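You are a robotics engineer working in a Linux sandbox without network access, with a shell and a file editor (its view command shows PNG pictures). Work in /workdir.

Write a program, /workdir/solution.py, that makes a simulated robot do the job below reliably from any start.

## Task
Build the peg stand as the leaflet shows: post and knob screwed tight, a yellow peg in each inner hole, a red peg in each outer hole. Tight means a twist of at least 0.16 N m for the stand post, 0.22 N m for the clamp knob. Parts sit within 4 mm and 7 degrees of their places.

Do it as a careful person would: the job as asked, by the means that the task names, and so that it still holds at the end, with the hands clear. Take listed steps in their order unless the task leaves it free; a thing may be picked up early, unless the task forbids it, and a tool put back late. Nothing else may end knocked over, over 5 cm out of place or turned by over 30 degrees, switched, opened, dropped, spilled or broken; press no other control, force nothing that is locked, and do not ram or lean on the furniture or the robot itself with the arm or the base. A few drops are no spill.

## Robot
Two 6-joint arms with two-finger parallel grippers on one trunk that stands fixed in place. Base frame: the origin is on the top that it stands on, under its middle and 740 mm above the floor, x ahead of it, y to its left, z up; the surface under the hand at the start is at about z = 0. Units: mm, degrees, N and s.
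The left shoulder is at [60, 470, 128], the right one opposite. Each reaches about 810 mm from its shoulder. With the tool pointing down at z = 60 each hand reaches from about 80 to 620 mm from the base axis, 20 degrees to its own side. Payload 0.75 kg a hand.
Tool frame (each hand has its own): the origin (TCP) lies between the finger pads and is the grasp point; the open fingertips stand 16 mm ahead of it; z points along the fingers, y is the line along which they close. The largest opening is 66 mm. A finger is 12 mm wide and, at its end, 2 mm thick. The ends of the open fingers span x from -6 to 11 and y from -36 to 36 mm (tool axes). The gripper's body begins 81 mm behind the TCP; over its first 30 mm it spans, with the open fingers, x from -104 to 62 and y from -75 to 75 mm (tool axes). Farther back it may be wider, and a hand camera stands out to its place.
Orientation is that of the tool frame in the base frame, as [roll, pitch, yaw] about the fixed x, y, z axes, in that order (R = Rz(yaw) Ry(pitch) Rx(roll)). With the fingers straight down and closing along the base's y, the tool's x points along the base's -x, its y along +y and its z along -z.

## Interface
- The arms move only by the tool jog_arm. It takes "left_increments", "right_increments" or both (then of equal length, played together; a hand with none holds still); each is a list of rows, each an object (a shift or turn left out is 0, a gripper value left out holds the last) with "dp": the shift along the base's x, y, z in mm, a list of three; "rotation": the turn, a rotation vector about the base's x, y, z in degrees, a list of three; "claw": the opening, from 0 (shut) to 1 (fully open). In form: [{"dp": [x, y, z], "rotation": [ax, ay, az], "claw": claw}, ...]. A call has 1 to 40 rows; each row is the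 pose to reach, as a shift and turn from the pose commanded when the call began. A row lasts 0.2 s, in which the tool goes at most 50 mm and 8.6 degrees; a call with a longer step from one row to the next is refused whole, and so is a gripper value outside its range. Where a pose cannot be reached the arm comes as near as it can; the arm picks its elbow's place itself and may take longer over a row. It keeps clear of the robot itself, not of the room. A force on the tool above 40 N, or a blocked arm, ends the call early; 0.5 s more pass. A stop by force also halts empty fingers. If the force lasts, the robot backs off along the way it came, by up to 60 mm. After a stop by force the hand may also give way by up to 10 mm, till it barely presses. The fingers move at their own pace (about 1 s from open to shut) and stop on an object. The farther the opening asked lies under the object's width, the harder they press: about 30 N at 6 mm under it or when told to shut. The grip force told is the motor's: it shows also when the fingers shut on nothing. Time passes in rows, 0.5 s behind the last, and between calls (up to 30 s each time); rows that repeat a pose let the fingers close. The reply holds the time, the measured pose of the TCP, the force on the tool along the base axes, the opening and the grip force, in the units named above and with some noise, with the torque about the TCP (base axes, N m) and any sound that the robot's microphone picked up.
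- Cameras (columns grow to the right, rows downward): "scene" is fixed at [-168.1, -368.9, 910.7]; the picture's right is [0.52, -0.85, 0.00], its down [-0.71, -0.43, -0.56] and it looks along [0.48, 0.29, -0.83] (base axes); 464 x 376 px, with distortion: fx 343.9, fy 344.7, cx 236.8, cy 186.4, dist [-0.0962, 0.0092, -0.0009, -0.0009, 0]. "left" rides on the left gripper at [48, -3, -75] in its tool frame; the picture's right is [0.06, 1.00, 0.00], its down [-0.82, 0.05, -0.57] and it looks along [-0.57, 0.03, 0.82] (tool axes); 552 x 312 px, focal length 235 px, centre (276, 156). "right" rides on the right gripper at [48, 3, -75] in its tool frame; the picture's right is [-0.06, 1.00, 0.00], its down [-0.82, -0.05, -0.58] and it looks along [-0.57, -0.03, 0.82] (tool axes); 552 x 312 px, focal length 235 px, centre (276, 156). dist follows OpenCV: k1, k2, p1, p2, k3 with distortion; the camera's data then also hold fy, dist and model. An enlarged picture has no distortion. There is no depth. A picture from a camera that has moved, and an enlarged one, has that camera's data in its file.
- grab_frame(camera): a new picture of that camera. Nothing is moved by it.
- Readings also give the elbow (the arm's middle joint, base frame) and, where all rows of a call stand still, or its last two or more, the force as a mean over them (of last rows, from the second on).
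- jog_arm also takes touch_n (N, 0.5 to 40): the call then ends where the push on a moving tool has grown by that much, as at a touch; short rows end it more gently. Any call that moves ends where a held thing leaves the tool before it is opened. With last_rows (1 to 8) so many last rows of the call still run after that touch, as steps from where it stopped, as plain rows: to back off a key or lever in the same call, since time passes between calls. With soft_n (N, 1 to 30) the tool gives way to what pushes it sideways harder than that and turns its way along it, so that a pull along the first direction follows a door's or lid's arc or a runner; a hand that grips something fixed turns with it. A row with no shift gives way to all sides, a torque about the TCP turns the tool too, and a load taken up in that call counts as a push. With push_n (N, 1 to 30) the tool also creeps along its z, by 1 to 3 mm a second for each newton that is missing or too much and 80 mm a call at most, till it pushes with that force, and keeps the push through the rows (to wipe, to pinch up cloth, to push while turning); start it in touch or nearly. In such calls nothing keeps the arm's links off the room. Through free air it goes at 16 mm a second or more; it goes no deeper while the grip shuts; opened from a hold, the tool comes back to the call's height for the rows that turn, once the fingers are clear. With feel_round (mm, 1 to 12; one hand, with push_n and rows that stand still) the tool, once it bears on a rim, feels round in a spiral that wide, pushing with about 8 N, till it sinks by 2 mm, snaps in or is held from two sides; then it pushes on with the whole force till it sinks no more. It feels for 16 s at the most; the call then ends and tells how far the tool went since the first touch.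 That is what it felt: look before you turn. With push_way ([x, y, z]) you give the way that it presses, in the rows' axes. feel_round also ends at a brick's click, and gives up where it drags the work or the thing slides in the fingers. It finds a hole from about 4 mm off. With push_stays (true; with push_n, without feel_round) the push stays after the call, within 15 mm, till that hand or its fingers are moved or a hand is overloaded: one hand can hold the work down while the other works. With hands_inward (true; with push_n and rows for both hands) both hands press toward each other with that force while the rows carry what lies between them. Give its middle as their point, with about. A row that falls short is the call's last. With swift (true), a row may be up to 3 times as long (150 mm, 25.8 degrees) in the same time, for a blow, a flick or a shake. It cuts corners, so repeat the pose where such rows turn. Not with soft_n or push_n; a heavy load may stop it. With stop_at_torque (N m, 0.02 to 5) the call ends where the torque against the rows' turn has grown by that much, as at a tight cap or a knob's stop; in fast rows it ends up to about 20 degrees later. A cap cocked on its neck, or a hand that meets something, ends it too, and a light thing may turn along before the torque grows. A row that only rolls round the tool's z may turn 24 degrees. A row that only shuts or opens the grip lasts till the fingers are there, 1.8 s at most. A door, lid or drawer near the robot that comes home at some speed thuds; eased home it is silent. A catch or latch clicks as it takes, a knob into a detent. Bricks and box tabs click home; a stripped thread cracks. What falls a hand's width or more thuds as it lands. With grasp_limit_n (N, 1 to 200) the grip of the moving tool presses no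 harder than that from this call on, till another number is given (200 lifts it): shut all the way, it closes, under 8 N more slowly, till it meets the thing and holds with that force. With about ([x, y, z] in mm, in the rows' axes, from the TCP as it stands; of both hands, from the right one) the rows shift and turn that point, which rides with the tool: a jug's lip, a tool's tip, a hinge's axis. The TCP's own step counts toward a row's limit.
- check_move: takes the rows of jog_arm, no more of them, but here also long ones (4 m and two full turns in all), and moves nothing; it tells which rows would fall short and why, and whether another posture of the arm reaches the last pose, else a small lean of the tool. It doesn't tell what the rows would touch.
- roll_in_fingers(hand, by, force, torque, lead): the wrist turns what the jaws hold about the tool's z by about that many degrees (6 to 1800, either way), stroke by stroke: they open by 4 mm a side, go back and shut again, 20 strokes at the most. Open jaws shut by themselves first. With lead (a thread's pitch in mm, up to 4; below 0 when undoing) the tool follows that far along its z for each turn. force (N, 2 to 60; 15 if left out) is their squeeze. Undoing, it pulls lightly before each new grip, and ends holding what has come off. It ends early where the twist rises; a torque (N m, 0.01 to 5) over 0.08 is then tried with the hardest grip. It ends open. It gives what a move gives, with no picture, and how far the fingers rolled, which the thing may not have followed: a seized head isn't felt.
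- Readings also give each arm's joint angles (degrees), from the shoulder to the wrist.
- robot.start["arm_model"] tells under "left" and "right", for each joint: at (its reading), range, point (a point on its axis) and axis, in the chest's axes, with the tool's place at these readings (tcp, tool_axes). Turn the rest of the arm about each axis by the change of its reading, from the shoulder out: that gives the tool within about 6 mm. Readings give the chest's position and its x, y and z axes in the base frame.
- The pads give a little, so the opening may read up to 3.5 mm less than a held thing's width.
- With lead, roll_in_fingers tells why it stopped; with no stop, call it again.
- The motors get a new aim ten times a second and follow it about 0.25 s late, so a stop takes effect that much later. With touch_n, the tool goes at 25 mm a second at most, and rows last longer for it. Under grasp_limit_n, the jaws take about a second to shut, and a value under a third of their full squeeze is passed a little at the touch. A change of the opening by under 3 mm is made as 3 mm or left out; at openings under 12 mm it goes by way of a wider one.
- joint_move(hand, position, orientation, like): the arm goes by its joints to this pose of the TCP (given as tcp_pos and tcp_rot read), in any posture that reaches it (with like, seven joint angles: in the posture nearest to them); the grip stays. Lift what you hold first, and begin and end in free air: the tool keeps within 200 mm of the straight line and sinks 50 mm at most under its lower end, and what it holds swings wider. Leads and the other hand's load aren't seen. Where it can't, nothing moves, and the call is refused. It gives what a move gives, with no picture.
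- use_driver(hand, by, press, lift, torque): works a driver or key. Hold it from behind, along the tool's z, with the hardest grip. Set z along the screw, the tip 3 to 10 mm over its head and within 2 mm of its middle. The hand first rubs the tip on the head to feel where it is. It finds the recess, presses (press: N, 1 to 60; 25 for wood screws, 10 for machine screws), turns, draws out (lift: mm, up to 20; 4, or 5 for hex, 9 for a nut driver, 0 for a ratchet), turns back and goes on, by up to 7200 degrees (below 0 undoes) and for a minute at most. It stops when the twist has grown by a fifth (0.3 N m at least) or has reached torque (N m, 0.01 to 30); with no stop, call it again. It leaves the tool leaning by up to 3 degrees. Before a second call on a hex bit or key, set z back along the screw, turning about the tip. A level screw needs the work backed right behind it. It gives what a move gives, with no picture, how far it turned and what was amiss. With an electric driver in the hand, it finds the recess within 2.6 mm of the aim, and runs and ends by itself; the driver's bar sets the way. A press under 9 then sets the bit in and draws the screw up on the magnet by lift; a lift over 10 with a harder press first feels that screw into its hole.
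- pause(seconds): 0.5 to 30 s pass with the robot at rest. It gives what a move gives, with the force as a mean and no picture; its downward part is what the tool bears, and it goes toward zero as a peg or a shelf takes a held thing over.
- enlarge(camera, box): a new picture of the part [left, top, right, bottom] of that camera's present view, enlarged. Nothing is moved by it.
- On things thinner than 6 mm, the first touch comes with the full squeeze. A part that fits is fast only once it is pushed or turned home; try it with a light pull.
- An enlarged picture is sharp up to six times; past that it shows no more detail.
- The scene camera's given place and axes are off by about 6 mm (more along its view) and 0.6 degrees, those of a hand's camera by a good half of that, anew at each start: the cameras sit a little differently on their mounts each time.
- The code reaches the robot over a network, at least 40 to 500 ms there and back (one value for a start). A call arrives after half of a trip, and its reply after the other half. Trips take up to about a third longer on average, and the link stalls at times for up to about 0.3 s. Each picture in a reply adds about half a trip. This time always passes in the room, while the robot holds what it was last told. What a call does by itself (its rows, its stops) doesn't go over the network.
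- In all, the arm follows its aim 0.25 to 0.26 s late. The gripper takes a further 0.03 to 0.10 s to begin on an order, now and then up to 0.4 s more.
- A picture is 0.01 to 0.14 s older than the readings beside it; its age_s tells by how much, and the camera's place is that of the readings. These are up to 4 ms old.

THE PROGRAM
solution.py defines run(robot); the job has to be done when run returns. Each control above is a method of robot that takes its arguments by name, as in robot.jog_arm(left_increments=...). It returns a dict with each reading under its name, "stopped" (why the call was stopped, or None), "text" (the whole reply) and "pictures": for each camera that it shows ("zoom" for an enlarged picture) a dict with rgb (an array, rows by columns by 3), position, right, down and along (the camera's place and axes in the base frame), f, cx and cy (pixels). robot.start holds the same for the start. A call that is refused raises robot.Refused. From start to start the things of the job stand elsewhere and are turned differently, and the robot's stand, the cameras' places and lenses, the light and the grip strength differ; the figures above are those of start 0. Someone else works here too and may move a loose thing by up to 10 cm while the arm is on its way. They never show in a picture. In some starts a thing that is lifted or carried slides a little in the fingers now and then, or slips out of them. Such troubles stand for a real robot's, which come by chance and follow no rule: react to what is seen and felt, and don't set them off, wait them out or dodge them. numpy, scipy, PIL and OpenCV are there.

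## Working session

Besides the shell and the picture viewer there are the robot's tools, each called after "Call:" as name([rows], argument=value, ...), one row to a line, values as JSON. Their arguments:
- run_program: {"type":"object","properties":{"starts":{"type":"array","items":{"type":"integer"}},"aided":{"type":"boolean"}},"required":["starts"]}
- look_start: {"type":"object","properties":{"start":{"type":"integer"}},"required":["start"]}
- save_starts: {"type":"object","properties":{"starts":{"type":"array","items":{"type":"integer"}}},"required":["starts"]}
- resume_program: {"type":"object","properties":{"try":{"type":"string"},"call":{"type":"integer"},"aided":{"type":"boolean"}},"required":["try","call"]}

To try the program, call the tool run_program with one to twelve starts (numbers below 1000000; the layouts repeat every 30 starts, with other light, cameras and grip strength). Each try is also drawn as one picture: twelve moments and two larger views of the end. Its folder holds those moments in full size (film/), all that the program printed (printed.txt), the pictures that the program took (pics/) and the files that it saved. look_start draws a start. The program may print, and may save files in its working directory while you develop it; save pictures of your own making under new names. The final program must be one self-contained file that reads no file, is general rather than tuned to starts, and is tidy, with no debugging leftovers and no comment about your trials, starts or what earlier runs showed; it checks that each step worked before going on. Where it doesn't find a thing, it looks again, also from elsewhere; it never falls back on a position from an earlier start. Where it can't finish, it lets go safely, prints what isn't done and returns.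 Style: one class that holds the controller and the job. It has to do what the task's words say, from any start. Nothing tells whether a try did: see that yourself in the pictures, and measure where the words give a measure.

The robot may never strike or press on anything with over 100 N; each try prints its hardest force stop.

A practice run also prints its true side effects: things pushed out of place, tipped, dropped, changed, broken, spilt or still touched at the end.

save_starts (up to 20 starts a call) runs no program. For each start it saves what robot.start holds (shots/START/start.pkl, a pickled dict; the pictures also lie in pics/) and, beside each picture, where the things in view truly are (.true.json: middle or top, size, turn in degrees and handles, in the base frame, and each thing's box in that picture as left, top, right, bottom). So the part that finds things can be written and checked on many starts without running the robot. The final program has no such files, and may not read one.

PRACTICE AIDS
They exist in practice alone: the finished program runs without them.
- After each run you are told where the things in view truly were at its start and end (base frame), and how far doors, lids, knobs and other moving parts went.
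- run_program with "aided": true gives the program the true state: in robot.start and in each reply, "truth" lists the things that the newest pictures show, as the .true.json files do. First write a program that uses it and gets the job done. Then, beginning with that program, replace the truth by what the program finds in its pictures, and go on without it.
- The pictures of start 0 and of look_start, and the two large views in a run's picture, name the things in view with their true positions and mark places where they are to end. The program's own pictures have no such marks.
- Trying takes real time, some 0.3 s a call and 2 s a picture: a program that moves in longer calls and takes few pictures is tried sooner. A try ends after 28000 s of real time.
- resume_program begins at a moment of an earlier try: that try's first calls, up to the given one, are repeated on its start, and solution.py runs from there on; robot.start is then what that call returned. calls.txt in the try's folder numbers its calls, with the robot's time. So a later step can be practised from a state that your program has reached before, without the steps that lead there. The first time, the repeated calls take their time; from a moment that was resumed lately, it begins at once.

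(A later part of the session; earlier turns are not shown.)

Call:
run_program(starts=[60,64,68,71,72,73,75,76,77,82,61,2], aided=true)

```text
start 60: the program ran to its end; ended at 1689 s after 801 calls; force stops 0; side effects: none; picture: runs/038_start60/film.png
truly, at the start (base frame, mm): weighted foot middle [201.0, -35.0, 28.0], turned 25.0 degrees; arm hub middle [485.0, -194.0, 25.0], turned 166.0 degrees; peg arm middle [205.0, 163.0, 10.0], turned -53.0 degrees; yellow hanging peg middle [211.0, -197.0, 46.0], turned -96.0 degrees; red hanging peg middle [200.0, -296.0, 46.0], turned -96.0 degrees; peg arm middle [311.0, 236.0, 27.0], turned -96.0 degrees; yellow hanging peg middle [270.0, -254.0, 46.0], turned -96.0 degrees; red hanging peg middle [206.0, -246.0, 46.0], turned -96.0 degrees; peg arm middle [370.0, 230.0, 27.0], turned -96.0 degrees; yellow hanging peg middle [259.0, -353.0, 46.0], turned -96.0 degrees; red hanging peg middle [276.0, -204.0, 46.0], turned -96.0 degrees; peg arm middle [431.0, 296.0, 17.0], turned 85.0 degrees; yellow hanging peg middle [194.0, -346.0, 46.0], turned -96.0 degrees; red hanging peg middle [265.0, -303.0, 46.0], turned -96.0 degrees; stand post middle [412.0, -165.0, 22.0], turned -158.0 degrees; clamp knob middle [381.0, -296.0, 18.0], turned -96.0 degrees
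truly, at the end (base frame, mm): weighted foot middle [271.0, -26.0, 28.0], turned 22.0 degrees; arm hub middle [271.0, -26.0, 251.0], turned -70.0 degrees; peg arm middle [346.0, 1.0, 251.0], turned 20.0 degrees; yellow hanging peg middle [342.0, 0.0, 243.0], turned -70.0 degrees; red hanging peg middle [314.0, -145.0, 242.0], turned -160.0 degrees; peg arm middle [197.0, -52.0, 252.0], turned -160.0 degrees; yellow hanging peg middle [297.0, -96.0, 245.0], turned -160.0 degrees; red hanging peg middle [224.0, 93.0, 243.0], turned 22.0 degrees; peg arm middle [243.0, 48.0, 251.0], turned 112.0 degrees; yellow hanging peg middle [244.0, 45.0, 243.0], turned -159.0 degrees; red hanging peg middle [152.0, -68.0, 242.0], turned -71.0 degrees; peg arm middle [298.0, -100.0, 252.0], turned -71.0 degrees; yellow hanging peg middle [201.0, -50.0, 243.0], turned 108.0 degrees; red hanging peg middle [393.0, 18.0, 242.0], turned -71.0 degrees; stand post middle [271.0, -26.0, 157.0], turned -132.0 degrees; clamp knob middle [271.0, -26.0, 278.0], turned 72.0 degrees
Trying again: the left arm was stopped on its way.
The peg stand is built.

start 64: the program ran to its end; ended at 1462 s after 880 calls; force stops 0; side effects: none; picture: runs/038_start64/film.png
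truly, at the start (base frame, mm): weighted foot middle [250.0, 10.0, 28.0], turned -13.0 degrees; arm hub middle [385.0, -78.0, 25.0], turned -171.0 degrees; peg arm middle [206.0, 201.0, 21.0], turned -163.0 degrees; yellow hanging peg middle [200.0, -200.0, 46.0], turned -99.0 degrees; red hanging peg middle [183.0, -299.0, 46.0], turned -99.0 degrees; peg arm middle [249.0, 310.0, 11.0], turned -154.0 degrees; yellow hanging peg middle [256.0, -260.0, 46.0], turned -99.0 degrees; red hanging peg middle [192.0, -250.0, 46.0], turned -99.0 degrees; peg arm middle [381.0, 217.0, 27.0], turned -99.0 degrees; yellow hanging peg middle [239.0, -359.0, 46.0], turned -99.0 degrees; red hanging peg middle [264.0, -211.0, 46.0], turned -99.0 degrees; peg arm middle [494.0, 261.0, 25.0], turned -155.0 degrees; yellow hanging peg middle [175.0, -348.0, 46.0], turned -99.0 degrees; red hanging peg middle [248.0, -310.0, 46.0], turned -99.0 degrees; stand post middle [320.0, -213.0, 22.0], turned -179.0 degrees; clamp knob middle [364.0, -309.0, 18.0], turned -99.0 degrees
truly, at the end (base frame, mm): weighted foot middle [250.0, -20.0, 28.0], turned -25.0 degrees; arm hub middle [250.0, -20.0, 251.0], turned -158.0 degrees; peg arm middle [323.0, 9.0, 252.0], turned 21.0 degrees; yellow hanging peg middle [278.0, -90.0, 243.0], turned 22.0 degrees; red hanging peg middle [197.0, 95.0, 241.0], turned 23.0 degrees; peg arm middle [178.0, -52.0, 251.0], turned -155.0 degrees; yellow hanging peg middle [320.0, 8.0, 246.0], turned 111.0 degrees; red hanging peg middle [369.0, 25.0, 242.0], turned 112.0 degrees; peg arm middle [217.0, 52.0, 251.0], turned 115.0 degrees; yellow hanging peg middle [219.0, 49.0, 245.0], turned -156.0 degrees; red hanging peg middle [134.0, -72.0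, 242.0], turned -64.0 degrees; peg arm middle [279.0, -93.0, 252.0], turned -68.0 degrees; yellow hanging peg middle [181.0, -50.0, 244.0], turned 118.0 degrees; red hanging peg middle [297.0, -138.0, 242.0], turned -157.0 degrees; stand post middle [250.0, -20.0, 157.0], turned -33.0 degrees; clamp knob middle [250.0, -20.0, 278.0], turned 32.0 degrees
The peg stand is built.

start 68: the program ran to its end; ended at 1338 s after 755 calls; force stops 0; side effects: none; picture: runs/038_start68/film.png
truly, at the start (base frame, mm): weighted foot middle [174.0, 10.0, 28.0], turned -73.0 degrees; arm hub middle [437.0, 44.0, 25.0], turned 147.0 degrees; peg arm middle [237.0, 340.0, 26.0], turned -85.0 degrees; yellow hanging peg middle [227.0, -151.0, 46.0], turned -90.0 degrees; red hanging peg middle [227.0, -251.0, 46.0], turned -90.0 degrees; peg arm middle [337.0, 391.0, 15.0], turned 1.0 degrees; yellow hanging peg middle [292.0, -201.0, 46.0], turned -90.0 degrees; red hanging peg middle [227.0, -201.0, 46.0], turned -90.0 degrees; peg arm middle [337.0, 291.0, 27.0], turned -90.0 degrees; yellow hanging peg middle [293.0, -301.0, 46.0], turned -90.0 degrees; red hanging peg middle [292.0, -151.0, 46.0], turned -90.0 degrees; peg arm middle [464.0, 313.0, 15.0], turned -90.0 degrees; yellow hanging peg middle [228.0, -301.0, 46.0], turned -90.0 degrees; red hanging peg middle [292.0, -251.0, 46.0], turned -90.0 degrees; stand post middle [474.0, -88.0, 19.0], turned -122.0 degrees; clamp knob middle [407.0, -231.0, 18.0], turned -90.0 degrees
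truly, at the end (base frame, mm): weighted foot middle [267.0, -25.0, 28.0], turned -67.0 degrees; arm hub middle [267.0, -25.0, 251.0], turned 128.0 degrees; peg arm middle [315.0, -87.0, 252.0], turned -51.0 degrees; yellow hanging peg middle [313.0, -84.0, 243.0], turned 37.0 degrees; red hanging peg middle [166.0, -102.0, 241.0], turned 128.0 degrees; peg arm middle [330.0, 22.0, 252.0], turned 37.0 degrees; yellow hanging peg middle [327.0, 20.0, 245.0], turned -51.0 degrees; red hanging peg middle [345.0, -125.0, 242.0], turned -142.0 degrees; peg arm middle [217.0, 36.0, 251.0], turned 130.0 degrees; yellow hanging peg middle [219.0, 33.0, 244.0], turned -143.0 degrees; red hanging peg middle [368.0, 51.0, 243.0], turned -53.0 degrees; peg arm middle [204.0, -73.0, 251.0], turned -143.0 degrees; yellow hanging peg middle [207.0, -70.0, 242.0], turned 129.0 degrees; red hanging peg middle [186.0, 73.0, 242.0], turned -139.0 degrees; stand post middle [267.0, -25.0, 157.0], turned -87.0 degrees; clamp knob middle [267.0, -25.0, 278.0], turned 69.0 degrees
The peg stand is built.

start 71: the program ran to its end; ended at 1573 s after 858 calls; force stops 0; side effects: none; picture: runs/038_start71/film.png
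truly, at the start (base frame, mm): weighted foot middle [175.0, 26.0, 27.0], turned 110.0 degrees; arm hub middle [479.0, -3.0, 25.0], turned -28.0 degrees; peg arm middle [204.0, 228.0, 23.0], turned -53.0 degrees; yellow hanging peg middle [219.0, -195.0, 46.0], turned -94.0 degrees; red hanging peg middle [212.0, -295.0, 46.0], turned -94.0 degrees; peg arm middle [301.0, 241.0, 27.0], turned -94.0 degrees; yellow hanging peg middle [281.0, -250.0, 46.0], turned -94.0 degrees; red hanging peg middle [216.0, -245.0, 46.0], turned -94.0 degrees; peg arm middle [338.0, 166.0, 26.0], turned 88.0 degrees; yellow hanging peg middle [273.0, -350.0, 46.0], turned -94.0 degrees; red hanging peg middle [284.0, -200.0, 46.0], turned -94.0 degrees; peg arm middle [497.0, 245.0, 15.0], turned 87.0 degrees; yellow hanging peg middle [209.0, -345.0, 46.0], turned -94.0 degrees; red hanging peg middle [277.0, -300.0, 46.0], turned -94.0 degrees; stand post middle [469.0, -120.0, 21.0], turned -114.0 degrees; clamp knob middle [393.0, -288.0, 18.0], turned -94.0 degrees
truly, at the end (base frame, mm): weighted foot middle [256.0, -34.0, 28.0], turned 108.0 degrees; arm hub middle [256.0, -34.0, 251.0], turned 19.0 degrees; peg arm middle [331.0, -11.0, 251.0], turned 17.0 degrees; yellow hanging peg middle [328.0, -12.0, 245.0], turned -74.0 degrees; red hanging peg middle [297.0, -154.0, 241.0], turned -161.0 degrees; peg arm middle [281.0, -109.0, 252.0], turned -71.0 degrees; yellow hanging peg middle [280.0, -105.0, 243.0], turned -161.0 degrees; red hanging peg middle [135.0, -73.0, 244.0], turned -72.0 degrees; peg arm middle [181.0, -58.0, 252.0], turned -162.0 degrees; yellow hanging peg middle [230.0, 37.0, 243.0], turned -162.0 degrees; red hanging peg middle [213.0,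 85.0, 241.0], turned -160.0 degrees; peg arm middle [229.0, 40.0, 251.0], turned 110.0 degrees; yellow hanging peg middle [185.0, -57.0, 243.0], turned 107.0 degrees; red hanging peg middle [379.0, 3.0, 242.0], turned -73.0 degrees; stand post middle [256.0, -34.0, 157.0], turned -109.0 degrees; clamp knob middle [256.0, -34.0, 278.0], turned 69.0 degrees
Trying again: the hub is not where it was.
The peg stand is built.

start 72: the program ran to its end; ended at 1730 s after 817 calls; force stops 0; side effects: none; picture: runs/038_start72/film.png
truly, at the start (base frame, mm): weighted foot middle [314.0, -30.0, 28.0], turned 79.0 degrees; arm hub middle [388.0, 109.0, 25.0], turned -77.0 degrees; peg arm middle [197.0, 158.0, 10.0], turned 10.0 degrees; yellow hanging peg middle [220.0, -193.0, 46.0], turned -94.0 degrees; red hanging peg middle [213.0, -293.0, 46.0], turned -94.0 degrees; peg arm middle [203.0, 323.0, 14.0], turned -95.0 degrees; yellow hanging peg middle [281.0, -248.0, 46.0], turned -94.0 degrees; red hanging peg middle [217.0, -243.0, 46.0], turned -94.0 degrees; peg arm middle [337.0, 259.0, 27.0], turned 131.0 degrees; yellow hanging peg middle [274.0, -348.0, 46.0], turned -94.0 degrees; red hanging peg middle [285.0, -198.0, 46.0], turned -94.0 degrees; peg arm middle [461.0, 307.0, 14.0], turned -96.0 degrees; yellow hanging peg middle [209.0, -343.0, 46.0], turned -94.0 degrees; red hanging peg middle [278.0, -298.0, 46.0], turned -94.0 degrees; stand post middle [339.0, -218.0, 131.0], turned 76.0 degrees; clamp knob middle [341.0, -292.0, 18.0], turned -129.0 degrees
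truly, at the end (base frame, mm): weighted foot middle [261.0, -33.0, 28.0], turned 68.0 degrees; arm hub middle [261.0, -33.0, 251.0], turned 13.0 degrees; peg arm middle [277.0, -110.0, 251.0], turned -79.0 degrees; yellow hanging peg middle [334.0, -15.0, 245.0], turned -77.0 degrees; red hanging peg middle [138.0, -64.0, 242.0], turned 104.0 degrees; peg arm middle [338.0, -14.0, 252.0], turned 14.0 degrees; yellow hanging peg middle [276.0, -106.0, 243.0], turned -169.0 degrees; red hanging peg middle [287.0, -157.0, 241.0], turned -169.0 degrees; peg arm middle [243.0, 44.0, 252.0], turned 103.0 degrees; yellow hanging peg middle [244.0, 41.0, 243.0], turned -167.0 degrees; red hanging peg middle [232.0, 92.0, 244.0], turned -168.0 degrees; peg arm middle [185.0, -52.0, 251.0], turned -165.0 degrees; yellow hanging peg middle [189.0, -51.0, 242.0], turned 107.0 degrees; red hanging peg middle [385.0, -2.0, 241.0], turned -77.0 degrees; stand post middle [261.0, -33.0, 157.0], turned 68.0 degrees; clamp knob middle [261.0, -33.0, 278.0], turned 117.0 degrees
Trying again: the arm 2 is not where it was.
The peg stand is built.

start 73: the program ran to its end; ended at 1483 s after 853 calls; force stops 0; side effects: none; picture: runs/038_start73/film.png
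truly, at the start (base frame, mm): weighted foot middle [285.0, -38.0, 28.0], turned 75.0 degrees; arm hub middle [446.0, -16.0, 25.0], turned 14.0 degrees; peg arm middle [140.0, 253.0, 15.0], turned -90.0 degrees; yellow hanging peg middle [231.0, -196.0, 46.0], turned -88.0 degrees; red hanging peg middle [234.0, -296.0, 46.0], turned -88.0 degrees; peg arm middle [277.0, 121.0, 15.0], turned 1.0 degrees; yellow hanging peg middle [297.0, -244.0, 46.0], turned -88.0 degrees; red hanging peg middle [233.0, -246.0, 46.0], turned -88.0 degrees; peg arm middle [463.0, 286.0, 15.0], turned 129.0 degrees; yellow hanging peg middle [301.0, -344.0, 46.0], turned -88.0 degrees; red hanging peg middle [296.0, -194.0, 46.0], turned -88.0 degrees; peg arm middle [351.0, 289.0, 26.0], turned -55.0 degrees; yellow hanging peg middle [236.0, -346.0, 46.0], turned -88.0 degrees; red hanging peg middle [299.0, -294.0, 46.0], turned -88.0 degrees; stand post middle [460.0, -101.0, 21.0], turned -75.0 degrees; clamp knob middle [413.0, -270.0, 18.0], turned -88.0 degrees
truly, at the end (base frame, mm): weighted foot middle [254.0, -33.0, 28.0], turned 73.0 degrees; arm hub middle [254.0, -33.0, 251.0], turned 18.0 degrees; peg arm middle [180.0, -61.0, 251.0], turned -159.0 degrees; yellow hanging peg middle [325.0, -8.0, 244.0], turned -71.0 degrees; red hanging peg middle [135.0, -78.0, 241.0], turned 112.0 degrees; peg arm middle [328.0, -8.0, 251.0], turned 19.0 degrees; yellow hanging peg middle [278.0, -103.0, 243.0], turned -161.0 degrees; red hanging peg middle [295.0, -152.0, 242.0], turned -161.0 degrees; peg arm middle [229.0, 42.0, 251.0], turned 108.0 degrees; yellow hanging peg middle [230.0, 39.0, 243.0], turned -161.0 degrees; red hanging peg middle [214.0, 88.0,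 242.0], turned -162.0 degrees; peg arm middle [279.0, -107.0, 252.0], turned -71.0 degrees; yellow hanging peg middle [183.0, -59.0, 243.0], turned 110.0 degrees; red hanging peg middle [375.0, 8.0, 243.0], turned -72.0 degrees; stand post middle [254.0, -33.0, 157.0], turned -113.0 degrees; clamp knob middle [254.0, -33.0, 278.0], turned -174.0 degrees
Trying again: the knob is not rightly between the fingers.
The peg stand is built.

start 75: the program ran to its end; ended at 1643 s after 849 calls; force stops 0; side effects: none; picture: runs/038_start75/film.png
truly, at the start (base frame, mm): weighted foot middle [309.0, -19.0, 28.0], turned -25.0 degrees; arm hub middle [483.0, 18.0, 25.0], turned 128.0 degrees; peg arm middle [207.0, 283.0, 11.0], turned 173.0 degrees; yellow hanging peg middle [257.0, -169.0, 46.0], turned -92.0 degrees; red hanging peg middle [254.0, -269.0, 46.0], turned -92.0 degrees; peg arm middle [525.0, 289.0, 15.0], turned 102.0 degrees; yellow hanging peg middle [321.0, -221.0, 46.0], turned -92.0 degrees; red hanging peg middle [256.0, -219.0, 46.0], turned -92.0 degrees; peg arm middle [413.0, 306.0, 26.0], turned -165.0 degrees; yellow hanging peg middle [318.0, -321.0, 46.0], turned -92.0 degrees; red hanging peg middle [322.0, -171.0, 46.0], turned -92.0 degrees; peg arm middle [303.0, 173.0, 15.0], turned 179.0 degrees; yellow hanging peg middle [253.0, -319.0, 46.0], turned -92.0 degrees; red hanging peg middle [319.0, -271.0, 46.0], turned -92.0 degrees; stand post middle [370.0, -178.0, 131.0], turned 3.0 degrees; clamp knob middle [421.0, -245.0, 18.0], turned 103.0 degrees
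truly, at the end (base frame, mm): weighted foot middle [300.0, -49.0, 28.0], turned -29.0 degrees; arm hub middle [300.0, -49.0, 251.0], turned 124.0 degrees; peg arm middle [256.0, 17.0, 252.0], turned 124.0 degrees; yellow hanging peg middle [344.0, -110.0, 242.0], turned 35.0 degrees; red hanging peg middle [197.0, -122.0, 241.0], turned 125.0 degrees; peg arm middle [366.0, -5.0, 252.0], turned 34.0 degrees; yellow hanging peg middle [363.0, -7.0, 245.0], turned -56.0 degrees; red hanging peg middle [405.0, 23.0, 242.0], turned -56.0 degrees; peg arm middle [236.0, -94.0, 251.0], turned -144.0 degrees; yellow hanging peg middle [259.0, 14.0, 243.0], turned -146.0 degrees; red hanging peg middle [375.0, -152.0, 242.0], turned -146.0 degrees; peg arm middle [346.0, -113.0, 251.0], turned -54.0 degrees; yellow hanging peg middle [239.0, -92.0, 242.0], turned 126.0 degrees; red hanging peg middle [230.0, 57.0, 242.0], turned -147.0 degrees; stand post middle [300.0, -49.0, 157.0], turned 12.0 degrees; clamp knob middle [300.0, -49.0, 278.0], turned 17.0 degrees
The peg stand is built.

start 76: the program ran to its end; ended at 1598 s after 840 calls; force stops 2, the hardest at 40 N; side effects: none; picture: runs/038_start76/film.png
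truly, at the start (base frame, mm): weighted foot middle [236.0, 37.0, 28.0], turned -50.0 degrees; arm hub middle [487.0, 27.0, 25.0], turned -32.0 degrees; peg arm middle [225.0, 212.0, 10.0], turned -3.0 degrees; yellow hanging peg middle [254.0, -131.0, 46.0], turned -92.0 degrees; red hanging peg middle [251.0, -231.0, 46.0], turned -92.0 degrees; peg arm middle [177.0, 319.0, 15.0], turned -70.0 degrees; yellow hanging peg middle [317.0, -183.0, 46.0], turned -92.0 degrees; red hanging peg middle [252.0, -181.0, 46.0], turned -92.0 degrees; peg arm middle [368.0, 353.0, 23.0], turned 67.0 degrees; yellow hanging peg middle [314.0, -283.0, 46.0], turned -92.0 degrees; red hanging peg middle [319.0, -133.0, 46.0], turned -92.0 degrees; peg arm middle [441.0, 372.0, 25.0], turned -96.0 degrees; yellow hanging peg middle [249.0, -281.0, 46.0], turned -92.0 degrees; red hanging peg middle [316.0, -233.0, 46.0], turned -92.0 degrees; stand post middle [520.0, -67.0, 20.0], turned 96.0 degrees; clamp knob middle [431.0, -216.0, 18.0], turned -92.0 degrees
truly, at the end (base frame, mm): weighted foot middle [262.0, -12.0, 28.0], turned -68.0 degrees; arm hub middle [262.0, -11.0, 251.0], turned -43.0 degrees; peg arm middle [207.0, 44.0, 251.0], turned 135.0 degrees; yellow hanging peg middle [318.0, -62.0, 243.0], turned -133.0 degrees; red hanging peg middle [176.0, -104.0, 242.0], turned 139.0 degrees; peg arm middle [209.0, -69.0, 251.0], turned -132.0 degrees; yellow hanging peg middle [315.0, 43.0, 245.0], turned -45.0 degrees; red hanging peg middle [355.0, -97.0, 241.0], turned -134.0 degrees; peg arm middle [320.0, -65.0, 252.0], turned -43.0 degrees; yellow hanging peg middle [210.0, 42.0, 243.0], turned -133.0 degrees; red hanging peg middle [351.0, 80.0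, 243.0], turned -44.0 degrees; peg arm middle [317.0, 45.0, 252.0], turned 46.0 degrees; yellow hanging peg middle [211.0, -67.0, 243.0], turned 138.0 degrees; red hanging peg middle [173.0, 79.0, 241.0], turned -135.0 degrees; stand post middle [262.0, -12.0, 157.0], turned -171.0 degrees; clamp knob middle [262.0, -12.0, 278.0], turned -180.0 degrees
Trying again: the post is not rightly between the fingers.
Trying again: the arm 4 lies otherwise than planned.
Trying again: no free way for the left hand.
The peg stand is built.

start 77: the program ran to its end; ended at 1358 s after 823 calls; force stops 0; side effects: drip red0 is still touched; picture: runs/038_start77/film.png
truly, at the start (base frame, mm): weighted foot middle [234.0, 51.0, 28.0], turned -115.0 degrees; arm hub middle [536.0, -79.0, 23.0], turned -173.0 degrees; peg arm middle [220.0, 234.0, 10.0], turned -8.0 degrees; yellow hanging peg middle [233.0, -118.0, 46.0], turned -91.0 degrees; red hanging peg middle [232.0, -218.0, 46.0], turned -91.0 degrees; peg arm middle [479.0, 355.0, 15.0], turned -98.0 degrees; yellow hanging peg middle [298.0, -168.0, 46.0], turned -91.0 degrees; red hanging peg middle [233.0, -168.0, 46.0], turned -91.0 degrees; peg arm middle [304.0, 395.0, 25.0], turned -97.0 degrees; yellow hanging peg middle [297.0, -268.0, 46.0], turned -91.0 degrees; red hanging peg middle [298.0, -118.0, 46.0], turned -91.0 degrees; peg arm middle [408.0, 322.0, 27.0], turned -91.0 degrees; yellow hanging peg middle [232.0, -268.0, 46.0], turned -91.0 degrees; red hanging peg middle [297.0, -218.0, 46.0], turned -91.0 degrees; stand post middle [412.0, -67.0, 22.0], turned -45.0 degrees; clamp knob middle [412.0, -199.0, 18.0], turned -91.0 degrees
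truly, at the end (base frame, mm): weighted foot middle [233.0, -11.0, 28.0], turned -121.0 degrees; arm hub middle [233.0, -11.0, 251.0], turned -148.0 degrees; peg arm middle [300.0, 30.0, 252.0], turned 32.0 degrees; yellow hanging peg middle [168.0, -49.0, 243.0], turned -58.0 degrees; red hanging peg middle [377.0, -187.0, 360.0], turned -94.0 degrees; peg arm middle [192.0, 56.0, 251.0], turned 121.0 degrees; yellow hanging peg middle [273.0, -75.0, 244.0], turned -148.0 degrees; red hanging peg middle [232.0, -175.0, 46.0], turned -90.0 degrees; peg arm middle [275.0, -78.0, 252.0], turned -57.0 degrees; yellow hanging peg middle [297.0, 29.0, 245.0], turned -58.0 degrees; red hanging peg middle [168.0, 98.0, 241.0], turned -150.0 degrees; peg arm middle [165.0, -51.0, 252.0], turned -150.0 degrees; yellow hanging peg middle [194.0, 53.0, 245.0], turned -150.0 degrees; red hanging peg middle [302.0, -118.0, 242.0], turned -148.0 degrees; stand post middle [233.0, -11.0, 157.0], turned -167.0 degrees; clamp knob middle [233.0, -11.0, 278.0], turned 171.0 degrees
Trying again: no free way for the right hand.
Trying again: no free way for the right hand.
Trying again: no free way for the right hand.
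Trying again: no free way for the right hand.
Trying again: the right arm was stopped on its way.
Trying again: the right arm was stopped on its way.
stopped

start 82: the program ran to its end; ended at 518 s after 301 calls; force stops 6, the hardest at 58 N; side effects: none; picture: runs/038_start82/film.png
truly, at the start (base frame, mm): weighted foot middle [216.0, -28.0, 28.0], turned -19.0 degrees; arm hub middle [380.0, 47.0, 25.0], turned 150.0 degrees; peg arm middle [324.0, 130.0, 15.0], turned 16.0 degrees; yellow hanging peg middle [282.0, -188.0, 46.0], turned -86.0 degrees; red hanging peg middle [288.0, -288.0, 46.0], turned -86.0 degrees; peg arm middle [247.0, 313.0, 10.0], turned -8.0 degrees; yellow hanging peg middle [350.0, -234.0, 46.0], turned -86.0 degrees; red hanging peg middle [285.0, -238.0, 46.0], turned -86.0 degrees; peg arm middle [364.0, 259.0, 27.0], turned -86.0 degrees; yellow hanging peg middle [356.0, -334.0, 46.0], turned -86.0 degrees; red hanging peg middle [347.0, -184.0, 46.0], turned -86.0 degrees; peg arm middle [424.0, 263.0, 27.0], turned -86.0 degrees; yellow hanging peg middle [291.0, -338.0, 46.0], turned -86.0 degrees; red hanging peg middle [353.0, -284.0, 46.0], turned -86.0 degrees; stand post middle [547.0, -56.0, 19.0], turned -17.0 degrees; clamp knob middle [466.0, -257.0, 18.0], turned -86.0 degrees
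truly, at the end (base frame, mm): weighted foot middle [298.0, 109.0, 28.0], turned -17.0 degrees; arm hub middle [298.0, 109.0, 251.0], turned -53.0 degrees; peg arm middle [482.0, 308.0, 15.0], turned -88.0 degrees; yellow hanging peg middle [285.0, -180.0, 46.0], turned -87.0 degrees; red hanging peg middle [290.0, -280.0, 46.0], turned -87.0 degrees; peg arm middle [251.0, 316.0, 10.0], turned -5.0 degrees; yellow hanging peg middle [352.0, -226.0, 46.0], turned -87.0 degrees; red hanging peg middle [287.0, -230.0, 46.0], turned -87.0 degrees; peg arm middle [368.0, 265.0, 27.0], turned -87.0 degrees; yellow hanging peg middle [358.0, -326.0, 46.0], turned -87.0 degrees; red hanging peg middle [349.0, -176.0, 46.0], turned -87.0 degrees; peg arm middle [428.0, 268.0, 27.0], turned -87.0 degrees; yellow hanging peg middle [293.0, -329.0, 46.0], turned -87.0 degrees; red hanging peg middle [355.0, -276.0, 46.0], turned -87.0 degrees; stand post middle [298.0, 109.0, 157.0], turned -108.0 degrees; clamp knob middle [469.0, -250.0, 18.0], turned -87.0 degrees
Trying again: the arm 4 is not rightly between the fingers.
Trying again: the arm 4 is not rightly between the fingers.
Trying again: the arm 4 is not rightly between the fingers.
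Trying again: the arm 4 is not rightly between the fingers.
Trying again: the arm 4 is not rightly between the fingers.
Trying again: the arm 4 is not rightly between the fingers.
stopped

start 61: the program ran to its end; ended at 1626 s after 805 calls; force stops 0; side effects: none; picture: runs/038_start61/film.png
truly, at the start (base frame, mm): weighted foot middle [199.0, -18.0, 28.0], turned -123.0 degrees; arm hub middle [455.0, -13.0, 25.0], turned -59.0 degrees; peg arm middle [273.0, 253.0, 27.0], turned -100.0 degrees; yellow hanging peg middle [208.0, -184.0, 46.0], turned -100.0 degrees; red hanging peg middle [191.0, -282.0, 46.0], turned -100.0 degrees; peg arm middle [332.0, 243.0, 27.0], turned -100.0 degrees; yellow hanging peg middle [264.0, -244.0, 46.0], turned -100.0 degrees; red hanging peg middle [199.0, -233.0, 46.0], turned -100.0 degrees; peg arm middle [391.0, 233.0, 27.0], turned -100.0 degrees; yellow hanging peg middle [247.0, -343.0, 46.0], turned -100.0 degrees; red hanging peg middle [272.0, -195.0, 46.0], turned -100.0 degrees; peg arm middle [508.0, 306.0, 14.0], turned 30.0 degrees; yellow hanging peg middle [183.0, -332.0, 46.0], turned -100.0 degrees; red hanging peg middle [255.0, -293.0, 46.0], turned -100.0 degrees; stand post middle [498.0, -140.0, 19.0], turned 92.0 degrees; clamp knob middle [372.0, -293.0, 18.0], turned -100.0 degrees
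truly, at the end (base frame, mm): weighted foot middle [275.0, -41.0, 28.0], turned -133.0 degrees; arm hub middle [275.0, -41.0, 251.0], turned -59.0 degrees; peg arm middle [344.0, -3.0, 252.0], turned 29.0 degrees; yellow hanging peg middle [313.0, -106.0, 244.0], turned 30.0 degrees; red hanging peg middle [166.0, -106.0, 241.0], turned 121.0 degrees; peg arm middle [233.0, 25.0, 251.0], turned 122.0 degrees; yellow hanging peg middle [235.0, 23.0, 244.0], turned -147.0 degrees; red hanging peg middle [386.0, 21.0, 242.0], turned -60.0 degrees; peg arm middle [207.0, -82.0, 251.0], turned -149.0 degrees; yellow hanging peg middle [341.0, -4.0, 243.0], turned 119.0 degrees; red hanging peg middle [340.0, -150.0, 242.0], turned -149.0 degrees; peg arm middle [315.0, -109.0, 252.0], turned -59.0 degrees; yellow hanging peg middle [211.0, -80.0, 242.0], turned 120.0 degrees; red hanging peg middle [208.0, 66.0, 241.0], turned -147.0 degrees; stand post middle [275.0, -41.0, 157.0], turned -131.0 degrees; clamp knob middle [275.0, -41.0, 278.0], turned 66.0 degrees
The peg stand is built.

start 2: the program ran to its end; ended at 1459 s after 841 calls; force stops 0; side effects: none; picture: runs/038_start2/film.png
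truly, at the start (base frame, mm): weighted foot middle [236.0, -33.0, 28.0], turned 31.0 degrees; arm hub middle [418.0, 104.0, 25.0], turned 91.0 degrees; peg arm middle [254.0, 304.0, 20.0], turned 100.0 degrees; yellow hanging peg middle [272.0, -197.0, 46.0], turned -89.0 degrees; red hanging peg middle [274.0, -297.0, 46.0], turned -89.0 degrees; peg arm middle [315.0, 246.0, 27.0], turned -89.0 degrees; yellow hanging peg middle [338.0, -245.0, 46.0], turned -89.0 degrees; red hanging peg middle [273.0, -247.0, 46.0], turned -89.0 degrees; peg arm middle [375.0, 247.0, 27.0], turned -89.0 degrees; yellow hanging peg middle [340.0, -345.0, 46.0], turned -89.0 degrees; red hanging peg middle [337.0, -195.0, 46.0], turned -89.0 degrees; peg arm middle [461.0, 243.0, 25.0], turned -125.0 degrees; yellow hanging peg middle [275.0, -347.0, 46.0], turned -89.0 degrees; red hanging peg middle [339.0, -295.0, 46.0], turned -89.0 degrees; stand post middle [553.0, -66.0, 19.0], turned -99.0 degrees; clamp knob middle [454.0, -274.0, 18.0], turned -89.0 degrees
truly, at the end (base frame, mm): weighted foot middle [313.0, -62.0, 28.0], turned 23.0 degrees; arm hub middle [312.0, -62.0, 251.0], turned -139.0 degrees; peg arm middle [259.0, -4.0, 251.0], turned 133.0 degrees; yellow hanging peg middle [361.0, -118.0, 243.0], turned 39.0 degrees; red hanging peg middle [227.0, 32.0, 241.0], turned -137.0 degrees; peg arm middle [363.0, -121.0, 252.0], turned -49.0 degrees; yellow hanging peg middle [262.0, -6.0, 245.0], turned 40.0 degrees; red hanging peg middle [409.0, 21.0, 243.0], turned -49.0 degrees; peg arm middle [251.0, -111.0, 251.0], turned -141.0 degrees; yellow hanging peg middle [254.0, -109.0, 242.0], turned 128.0 degrees; red hanging peg middle [396.0, -157.0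, 242.0], turned -141.0 degrees; peg arm middle [372.0, -10.0, 252.0], turned 41.0 degrees; yellow hanging peg middle [370.0, -13.0, 245.0], turned 131.0 degrees; red hanging peg middle [214.0, -141.0, 241.0], turned -53.0 degrees; stand post middle [313.0, -62.0, 157.0], turned -122.0 degrees; clamp knob middle [313.0, -62.0, 278.0], turned -166.0 degrees
Trying again: the right hand cannot follow its path.
The peg stand is built.
```

```bash
cd /workdir && ./sm 038
```

```text
== 038_start2: 27:slide 36:down 42:slide 62:P 99:screw 167:H 200:A 237:A 270:A 302:A 339:K 400:screw 495:slide 516:Y 554:Y 590:Y 628:Y 668:R 687:!!the right hand cannot follow its path@follow 690:R 713:R 748:R 783:R 835:inspect (0,) 
== 038_start60: 27:slide 36:down 42:slide 59:P 90:screw 155:H 186:A 216:A 230:!!the left arm was stopped on its way@swing 233:seek arm 3 235:A 265:A 303:A 337:K 368:screw 459:slide 478:Y 510:Y 545:Y 585:Y 624:R 660:press_home ('red 1',) 674:press_home ('red 1',) 686:R 720:R 760:R 797:inspect (0,) 
== 038_start61: 27:slide 42:P 76:screw 143:H 172:A 202:A 242:A 282:A 314:K 350:screw 445:slide 471:slide 498:Y 538:Y 574:press_home ('yellow 1',) 589:Y 622:Y 659:R 693:R 727:R 763:R 799:inspect (0,) 
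== 038_start64: 27:slide 45:P 79:screw 148:H 204:A 240:A 283:A 320:A 355:K 405:screw 502:slide 527:Y 570:Y 606:press_home ('yellow 2',) 619:Y 652:Y 692:R 731:press_home ('red 3',) 747:press_home ('red 3',) 759:R 792:press_home ('red 4',) 806:R 839:R 875:inspect (0,) 
== 038_start68: 27:slide 45:P 85:screw 153:H 187:A 222:A 253:A 284:A 314:K 349:screw 441:slide 461:Y 499:Y 534:Y 570:Y 606:R 641:R 676:R 713:R 750:inspect (0,) 
== 038_start71: 27:slide 36:down 43:slide 60:P 97:screw 168:H 174:!!the hub is not where it was@lose 176:seek hub 180:H 220:A 253:A 293:A 330:A 371:K 405:screw 502:slide 532:Y 578:Y 614:Y 650:Y 685:R 720:press_home ('red 1',) 734:press_home ('red 1',) 746:R 777:press_home ('red 2',) 790:R 821:R 854:inspect (0,) 
== 038_start72: 27:slide 36:down 42:slide 58:P 87:screw 155:H 187:A 241:A 249:!!the arm 2 is not where it was@lose 251:seek arm 2 253:A 289:A 325:A 364:K 396:screw 496:slide 516:Y 562:Y 596:Y 634:Y 671:R 705:R 738:R 775:R 812:inspect (0,) 
== 038_start73: 27:slide 38:down 45:slide 59:P 106:screw 175:H 209:A 266:A 298:A 330:A 363:K 393:screw 441:!!the knob is not rightly between the fingers@grip 444:screw 513:slide 530:Y 563:Y 598:press_home ('yellow 1',) 612:Y 645:Y 682:R 722:press_home ('red 2',) 736:R 768:press_home ('red 1',) 781:R 814:R 849:inspect (0,) 
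== 038_start75: 27:slide 38:down 44:slide 59:P 91:screw 159:H 189:A 223:A 259:A 298:A 341:K 389:screw 487:slide 510:Y 561:Y 599:press_home ('yellow 2',) 612:Y 655:Y 697:R 731:R 765:R 807:R 844:inspect (0,) 
== 038_start76: 27:slide 44:P 75:screw 138:!!the post is not rightly between the fingers@grip 140:screw 177:H 208:A 212:!!the arm 4 lies otherwise than planned@pick 214:A 289:A 332:A 365:A 397:K 428:screw 523:slide 545:Y 545:!!no free way for the left hand@travel 548:Y 584:Y 618:Y 653:Y 689:R 726:R 761:R 798:R 836:inspect (0,) 
== 038_start77: 27:slide 44:P 94:screw 160:H 198:A 236:A 268:A 299:A 330:K 361:screw 451:slide 471:slide 494:slide 511:slide 528:Y 567:Y 600:Y 635:press_home ('yellow 4',) 649:Y 679:R 703:!!no free way for the right hand@travel 706:R 709:!!no free way for the right hand@travel 712:R 739:R 776:R 801:!!no free way for the right hand@travel 804:R 807:!!no free way for the right hand@travel 810:R 816:!!the right arm was stopped on its way@swing 819:R 820:!!the right arm was stopped on its way@swing 823:R 
== 038_start82: 27:slide 37:down 44:slide 55:down 61:slide 78:P 128:screw 195:H 229:A 240:!!the arm 4 is not rightly between the fingers@grip 243:A 252:!!the arm 4 is not rightly between the fingers@grip 255:A 263:!!the arm 4 is not rightly between the fingers@grip 266:A 275:!!the arm 4 is not rightly between the fingers@grip 278:A 287:!!the arm 4 is not rightly between the fingers@grip 290:A 298:!!the arm 4 is not rightly between the fingers@grip 301:A 
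```

```bash
cd /workdir && cat src/j_hand.py
```

```text
    # ------------------------------------------------------------ handling the parts

    def forget(self, name):
        """Forgets where a part is, so that it is sought again."""
        self.lost[name] = carry(self.at(name, "mat"), self.parts[name].model.middle)[:2]
        for other in self.family(name):
            del self.parts[other]
            self.seated.pop(other, None)
            self.tight.discard(other)
        for arm in self.arms.values():
            arm.held = None if arm.held == name else arm.held

    def lose(self, name):
        """Gives a step up because a part, or the foot with all on it, has to be sought."""
        if name == "foot":
            self.lost[name] = self.at(name, "mat")[:2, 3]
        else:
            self.forget(name)
        raise Trouble(f"the {name} is not where it was")

    def lookalikes(self, name):
        """The other poses in which a part would look nearly as it does now."""
        return self.parts[name].T @ LOOKALIKES.get(PARTS[name], ROUND[:0])

    def check_hold(self, hand):
        """Makes sure that the hand still has its part, and sees how that lies between the fingers."""
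        arm = self.arms[hand]
        name = arm.held
        if arm.opening < 6:
            self.lose(name)
        loosen(self.world, name, spread((2.5, 0.2, 2.5), (1, 3, 1)), self.at(hand))
        if self.look(hand, name)[name] < FITS:
            loosen(self.world, name, spread((5, 0.5, 5), (3, 4, 3)), self.at(hand))
            self.look(hand, name, spin(Y, np.array([-24, -16, -8, 8, 16, 24]) * DEG, 8 * Z) @ self.parts[name].T)

    def grip(self, hand, name, width, force=200):
        """Shuts the fingers on a part, and makes sure that they stop at its width."""
        before = self.arms[hand].opening
        self.set_jaws(hand, 0, force)
        if not -4.5 < self.arms[hand].opening - width < 2.5:
            self.set_jaws(hand, before)
            loosen(self.world, name, spread(3, 3))
            raise Trouble(f"the {name} is not rightly between the fingers")

    def pick(self, name, stance):
        """Takes a part from where it lies, or out of the other hand."""
        hand, hold, part = stance.hand, stance.hold, self.parts[name]
        arm, giver = self.arms[hand], part.parent if part.parent in HANDS else None
        if not giver:
            self.park(other_hand(hand))
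        self.set_jaws(hand, hold.opening)
        self.travel(hand, stance.backed)
        frame = pose() if giver else inverse(self.at(name)) @ stance.frame
        grasp, on_stand = frame @ hold.T, part.parent in PARTS
        planned = self.at(name) @ grasp
        for back, sd in ((20, spread((5, 5, 1.5), (2, 2, 5))), (0, spread(1, 0.5))):
            loosen(self.world, name, sd)
            if self.look(hand, name, self.lookalikes(name) if back else ())[name] < FITS and not giver:
                self.lose(name)
            distance, angle = gap_between(planned, self.at(name) @ grasp)
            if distance > 10 or angle > 10 * DEG:
                raise Trouble(f"the {name} lies otherwise than planned")
            stopped = self.glide(hand, self.at(name) @ grasp @ pose(-back * Z), pace=8 if back else 4)["stopped"]
        if not stopped:
            self.settle(hand, self.at(name) @ grasp, 1.6, 2)
        self.grip(hand, name, hold.width)
        if giver:
            self.let_go(giver, hand)
        elif on_stand:
            self.draw_out(hand, name)
        put(self.world, name, hand, hold.askew @ inverse(pose(R=frame[:3, :3]) @ hold.T), np.zeros(6))
        arm.held, arm.hold = name, hold
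        if giver:
            self.park(giver)
        else:
            self.glide(hand, shifted(self.at(hand), (RISE - 20 * on_stand) * Z), pace=8)
        loosen(self.world, name, spread((1.5, 0.3, 1.5), 1.5), self.at(hand))
        self.check_hold(hand)

    def draw_out(self, hand, name):
        """Begins to lift a part off the stand, and lets go if it does not come easily."""
        start = self.at(hand)
        for height in (10, 20):
            self.glide(hand, shifted(start, height * Z), pace=3, push=0 * Z)
            if self.at(hand)[2, 3] < start[2, 3] + height - 8:
                self.glide(hand, self.at(hand))
                self.set_jaws(hand, self.arms[hand].opening + 16)
                raise Trouble(f"the {name} sticks")

    def let_go(self, hand, parent):
        """Leaves the held part on another frame and backs off."""
        arm = self.arms[hand]
        hand_over(self.world, arm.held, parent)
        arm.held = None
        self.set_jaws(hand, arm.hold.opening)
        self.glide(hand, self.at(hand) @ pose(-BACK * Z), pace=9)

    def put_down(self, stance):
        """Lays the held part on the mat."""
        hand, name = stance.hand, self.arms[stance.hand].held
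        self.park(other_hand(hand))
        self.travel(hand, stance.risen)
        self.check_hold(hand)
        for height, pace in ((10, 10), (-0.5, 2.5)):
            self.glide(hand, shifted(stance.frame, (height + stance.drop) * Z) @ self.at(hand, name), pace, push=0 * Z)
        self.let_go(hand, "mat")
        put(self.world, name, "mat", inverse(self.mat) @ stance.frame, spread(2, 2))

    def regrip(self, giver):
        name = self.arms[giver].held
        stop, stance = self.change_of_grip(giver)
        if hasattr(stop, "q"):
            self.park(other_hand(giver))
            self.travel(giver, stop.q)
            self.check_hold(giver)
        else:
            self.put_down(stop)
        self.pick(name, stance)

    def steady(self, moved=1.0):
        """Starts the estimate of the stand, which may have moved, afresh from the way in which its parts must sit."""
        foot = self.parts["foot"]
        loosen(self.world, "foot", spread((moved, moved, moved / 6), (moved / 6, moved / 6, 0)))
        if ground(1.1 * foot.T[:3, 3]):
            foot.T = pose([*foot.T[:2, 3], MAT_TOP], hinge(Z, bearing(foot.T[:3, 0])))
            reset(self.world, slice(foot.at.start + 2, foot.at.stop), spread(0.2, (0.1, 0.1, 0))[2:])
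        for name in self.seated:
            seat = SEATS[PARTS[name]]
            put(self.world, name, self.seated[name].on, self.place(name), np.zeros(6))
            loosen(self.world, name, seat.play, self.at(name) @ pose(seat.pivot))

    def place(self, name):
        """The pose on its carrier that a seated part should have, turned about its axis as it is."""
        kind, socket = PARTS[name], self.seated[name]
        if kind == "arm":
            return socket.T @ spin(Y, (0 if "knob" in self.tight else 3) * DEG, SEATS[kind].pivot)
        rest = socket.proud + (name not in self.tight) * SEATS[kind].rest
        return socket.T @ pose(rest * Z, hinge(Z, bearing(self.parts[name].T[:3, 0])))

    def watch(self, hand, point, avoid=()):
        """Brings a hand to where it sees a point of the stand from the side, and not along ways to avoid."""
        def wish(ways):
            level = unit(ways * [1, 1, 0])
            return ((np.arcsin(-ways[:, 2]) - 20 * DEG) / (14 * DEG)) ** 2 + sum(3 * (level @ way) ** 4 for way in avoid)

        self.set_jaws(hand, 66)
        self.travel(hand, self.viewpoint(hand, point + np.array([[0, 0, 2], [0, 0, 12], [0, 0, 24]]), (175, 220), wish))
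        return unit((point - self.at(hand + " camera")[:3, 3]) * [1, 1, 0])

    def see_stand(self, hand, point, name=None):
        """Looks at the stand round a point; the hub may have turned, and so may the named part.

        Gives how well the parts fit, and under "stand" how well the rest of the stand does."""
        fits = self.match(self.picture(hand, [point], 60), name, self.lookalikes(name) if name else ())
        if "hub" in self.seated and "knob" not in self.tight and fits.get("hub", 1) < FITS:
            self.steady()
            turns = self.parts["hub"].T @ spin(Z, np.array([-40, -30, -20, -10, 10, 20, 30, 40]) * DEG)
            fits = self.match(self.picture(hand, [point], 110), "hub", turns)
        fits["stand"] = np.mean([fits[part] for part in ("foot", *self.seated) if part in fits and part != name] or 0)
        return fits

    def insert(self, stance, socket):
        """Puts the held part in its place under the other hand's eye, lets go, and sees that it sits."""
        hand, helper, name = stance.hand, other_hand(stance.hand), self.arms[stance.hand].held
        seat = SEATS[PARTS[name]]

        def rest():
            turned = bearing(self.at(name, socket.on)[:3, 0]) - bearing(socket.T[:3, 0])
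            turned -= seat.keyed * wrap(turned, 2 * math.pi / len(ALIKE[PARTS[name]]))
            return self.at(socket.on) @ socket.T @ pose(seat.rest * Z, hinge(Z, turned))

        def tool(height):
            return rest() @ pose(height * Z) @ self.at(hand, name)

        def offset():
            T = inverse(rest()) @ self.at(name)
            return carry(T, seat.tip) - seat.tip, norm(turn_vector(T))

        def mouth():
            return carry(rest(), seat.tip + seat.depth * Z)

        def measure(shift, turned=None):
            if self.arms[hand].opening < 6:
                self.lose(name)
            loosen(self.world, name, spread((shift, 0.1, shift), (shift / 2, 1.5 * shift, shift / 2)), self.at(hand))
            fits = self.see_stand(helper, mouth(), turned)
            if fits["stand"] < 0.8 * FITS:
                self.steady(4)
                fits = self.see_stand(helper, mouth())
            if turned and fits["stand"] < 0.8 * FITS:
                self.lose("foot")
            if offset()[1] > 30 * DEG:
                raise Trouble(f"the {name} lies otherwise in the hand than planned")
            return min(fits[name], fits[socket.on]) > FITS

        def aim():
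            for height in (9, 6, 3.5, 12, 6, 3.5, 12, 6, 3.5):
                self.glide(hand, tool(seat.depth + height), pace=4)
                miss, angle = offset()
                if height < 7 and norm(miss[:2]) < seat.aim and angle < 1.5 * DEG:
                    break

        def sink(height, spare):
            for lower in (0, 2):
                way = offset()[0][2] - height + lower
                if way > 20:
                    self.glide(hand, tool(height), pace=4, push=0 * Z)
                else:
                    self.glide(hand, shifted(self.at(hand), -way * rest()[:3, 2]), pace=2.5, push=-lower * (way < seat.snug > height) * Z)
                loosen(self.world, "foot", spread(0.7, (0.2, 0.2, 0.5)))
                loosen(self.world, socket.on, spread(0.2, 1.5 if socket.on == "hub" else 0.2))
                measure(1)
                if offset()[0][2] < height + spare:
                    return True
            return False

        self.park(helper)
        self.travel(hand, stance.risen)
        avoid = [unit(np.cross(Z, self.at(hand)[:3, 1]))]
        for attempt in range(6):
            self.steady()
            self.check_hold(hand)
            if attempt % 2 == 0:
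                avoid = [self.watch(helper, mouth(), avoid)]
            if measure(1, name):
                self.glide(hand, tool(seat.depth + 12), pace=4)
                self.match(self.picture(hand, [mouth()], 50))
                measure(0.3)
                aim()
                entered = seat.depth < 10 or sink(0.9 * seat.depth - 5.5, 3)
                if entered and (sink(seat.gap or -1.5, 3.5 + seat.gap / 4) or offset()[0][2] < seat.snug):
                    break
                self.glide(hand, shifted(self.at(hand), (seat.depth + 14 - offset()[0][2]) * Z), pace=5)
        else:
            raise Trouble(f"the {name} does not go in")
        self.let_go(hand, socket.on)
        self.seated[name] = socket
        self.check_seat(helper, name)

    def check_seat(self, hand, name):
        """Sees that a part sits in its place, if need be from other sides; else it counts as loose again.

        Of a snug part, it notes how far that still has to be pressed."""
        seat, socket, avoid = SEATS[PARTS[name]], self.seated[name], []
        socket.proud = 0.0
        for side in range(3):
            self.steady(2 + side)
            loosen(self.world, name, spread((1, 1, 4), (2, 2, 0)))
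            point = carry(self.at(name), seat.pivot)
            if side:
                avoid.append(unit((point - self.at(hand + " camera")[:3, 3]) * [1, 1, 0]))
                self.watch(hand, point, avoid)
            fits = self.see_stand(hand, point, name)
            error = inverse(self.place(name)) @ self.parts[name].T
            miss = carry(error, seat.pivot) - seat.pivot
            if fits[name] > FITS + 0.1 * (side < 2) and norm(miss[:2]) < 5 and angle_between(error[:3, 2], Z) < 6.5 * DEG:
                socket.proud = miss[2] if seat.snug and miss[2] > 2.5 else 0.0
                if -5 < miss[2] - socket.proud < 3:
                    return
        if fits[name] < FITS:
            self.lose(name if fits["stand"] > 0.8 * FITS else "foot")
        if name in self.tight:
            self.tight.discard(name)
        else:
            del self.seated[name]
        raise Trouble(f"the {name} does not sit in its place")

    def fit_part(self, kind):
        """Brings one more part of a kind into its place."""
        hand, wanted = next((hand for hand in HANDS if self.arms[hand].held), None), None
        if not hand:
            name, wanted, stance = self.next_pick(kind)
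            self.pick(name, stance or self.any_pick(name))
        for _ in range(5):
            hand = next(hand for hand in HANDS if self.arms[hand].held)
            options = [(self.insertions(hand, self.arms[hand].held, socket, self.held(hand), LEAST_ROOM - 2).best(0), socket)
                       for socket in self.sockets(kind)]
            options = [(stance.cost - 3 * (wanted is not None and (socket.on, socket.index) == (wanted.on, wanted.index)), stance, socket)
                       for stance, socket in options if stance and stance.cost < GOOD_ENOUGH + 2]
            if options:
                return self.insert(*min(options, key=lambda option: option[0])[1:])
            self.regrip(hand)
        raise Trouble(f"no grasp puts the {kind} in its place")
```

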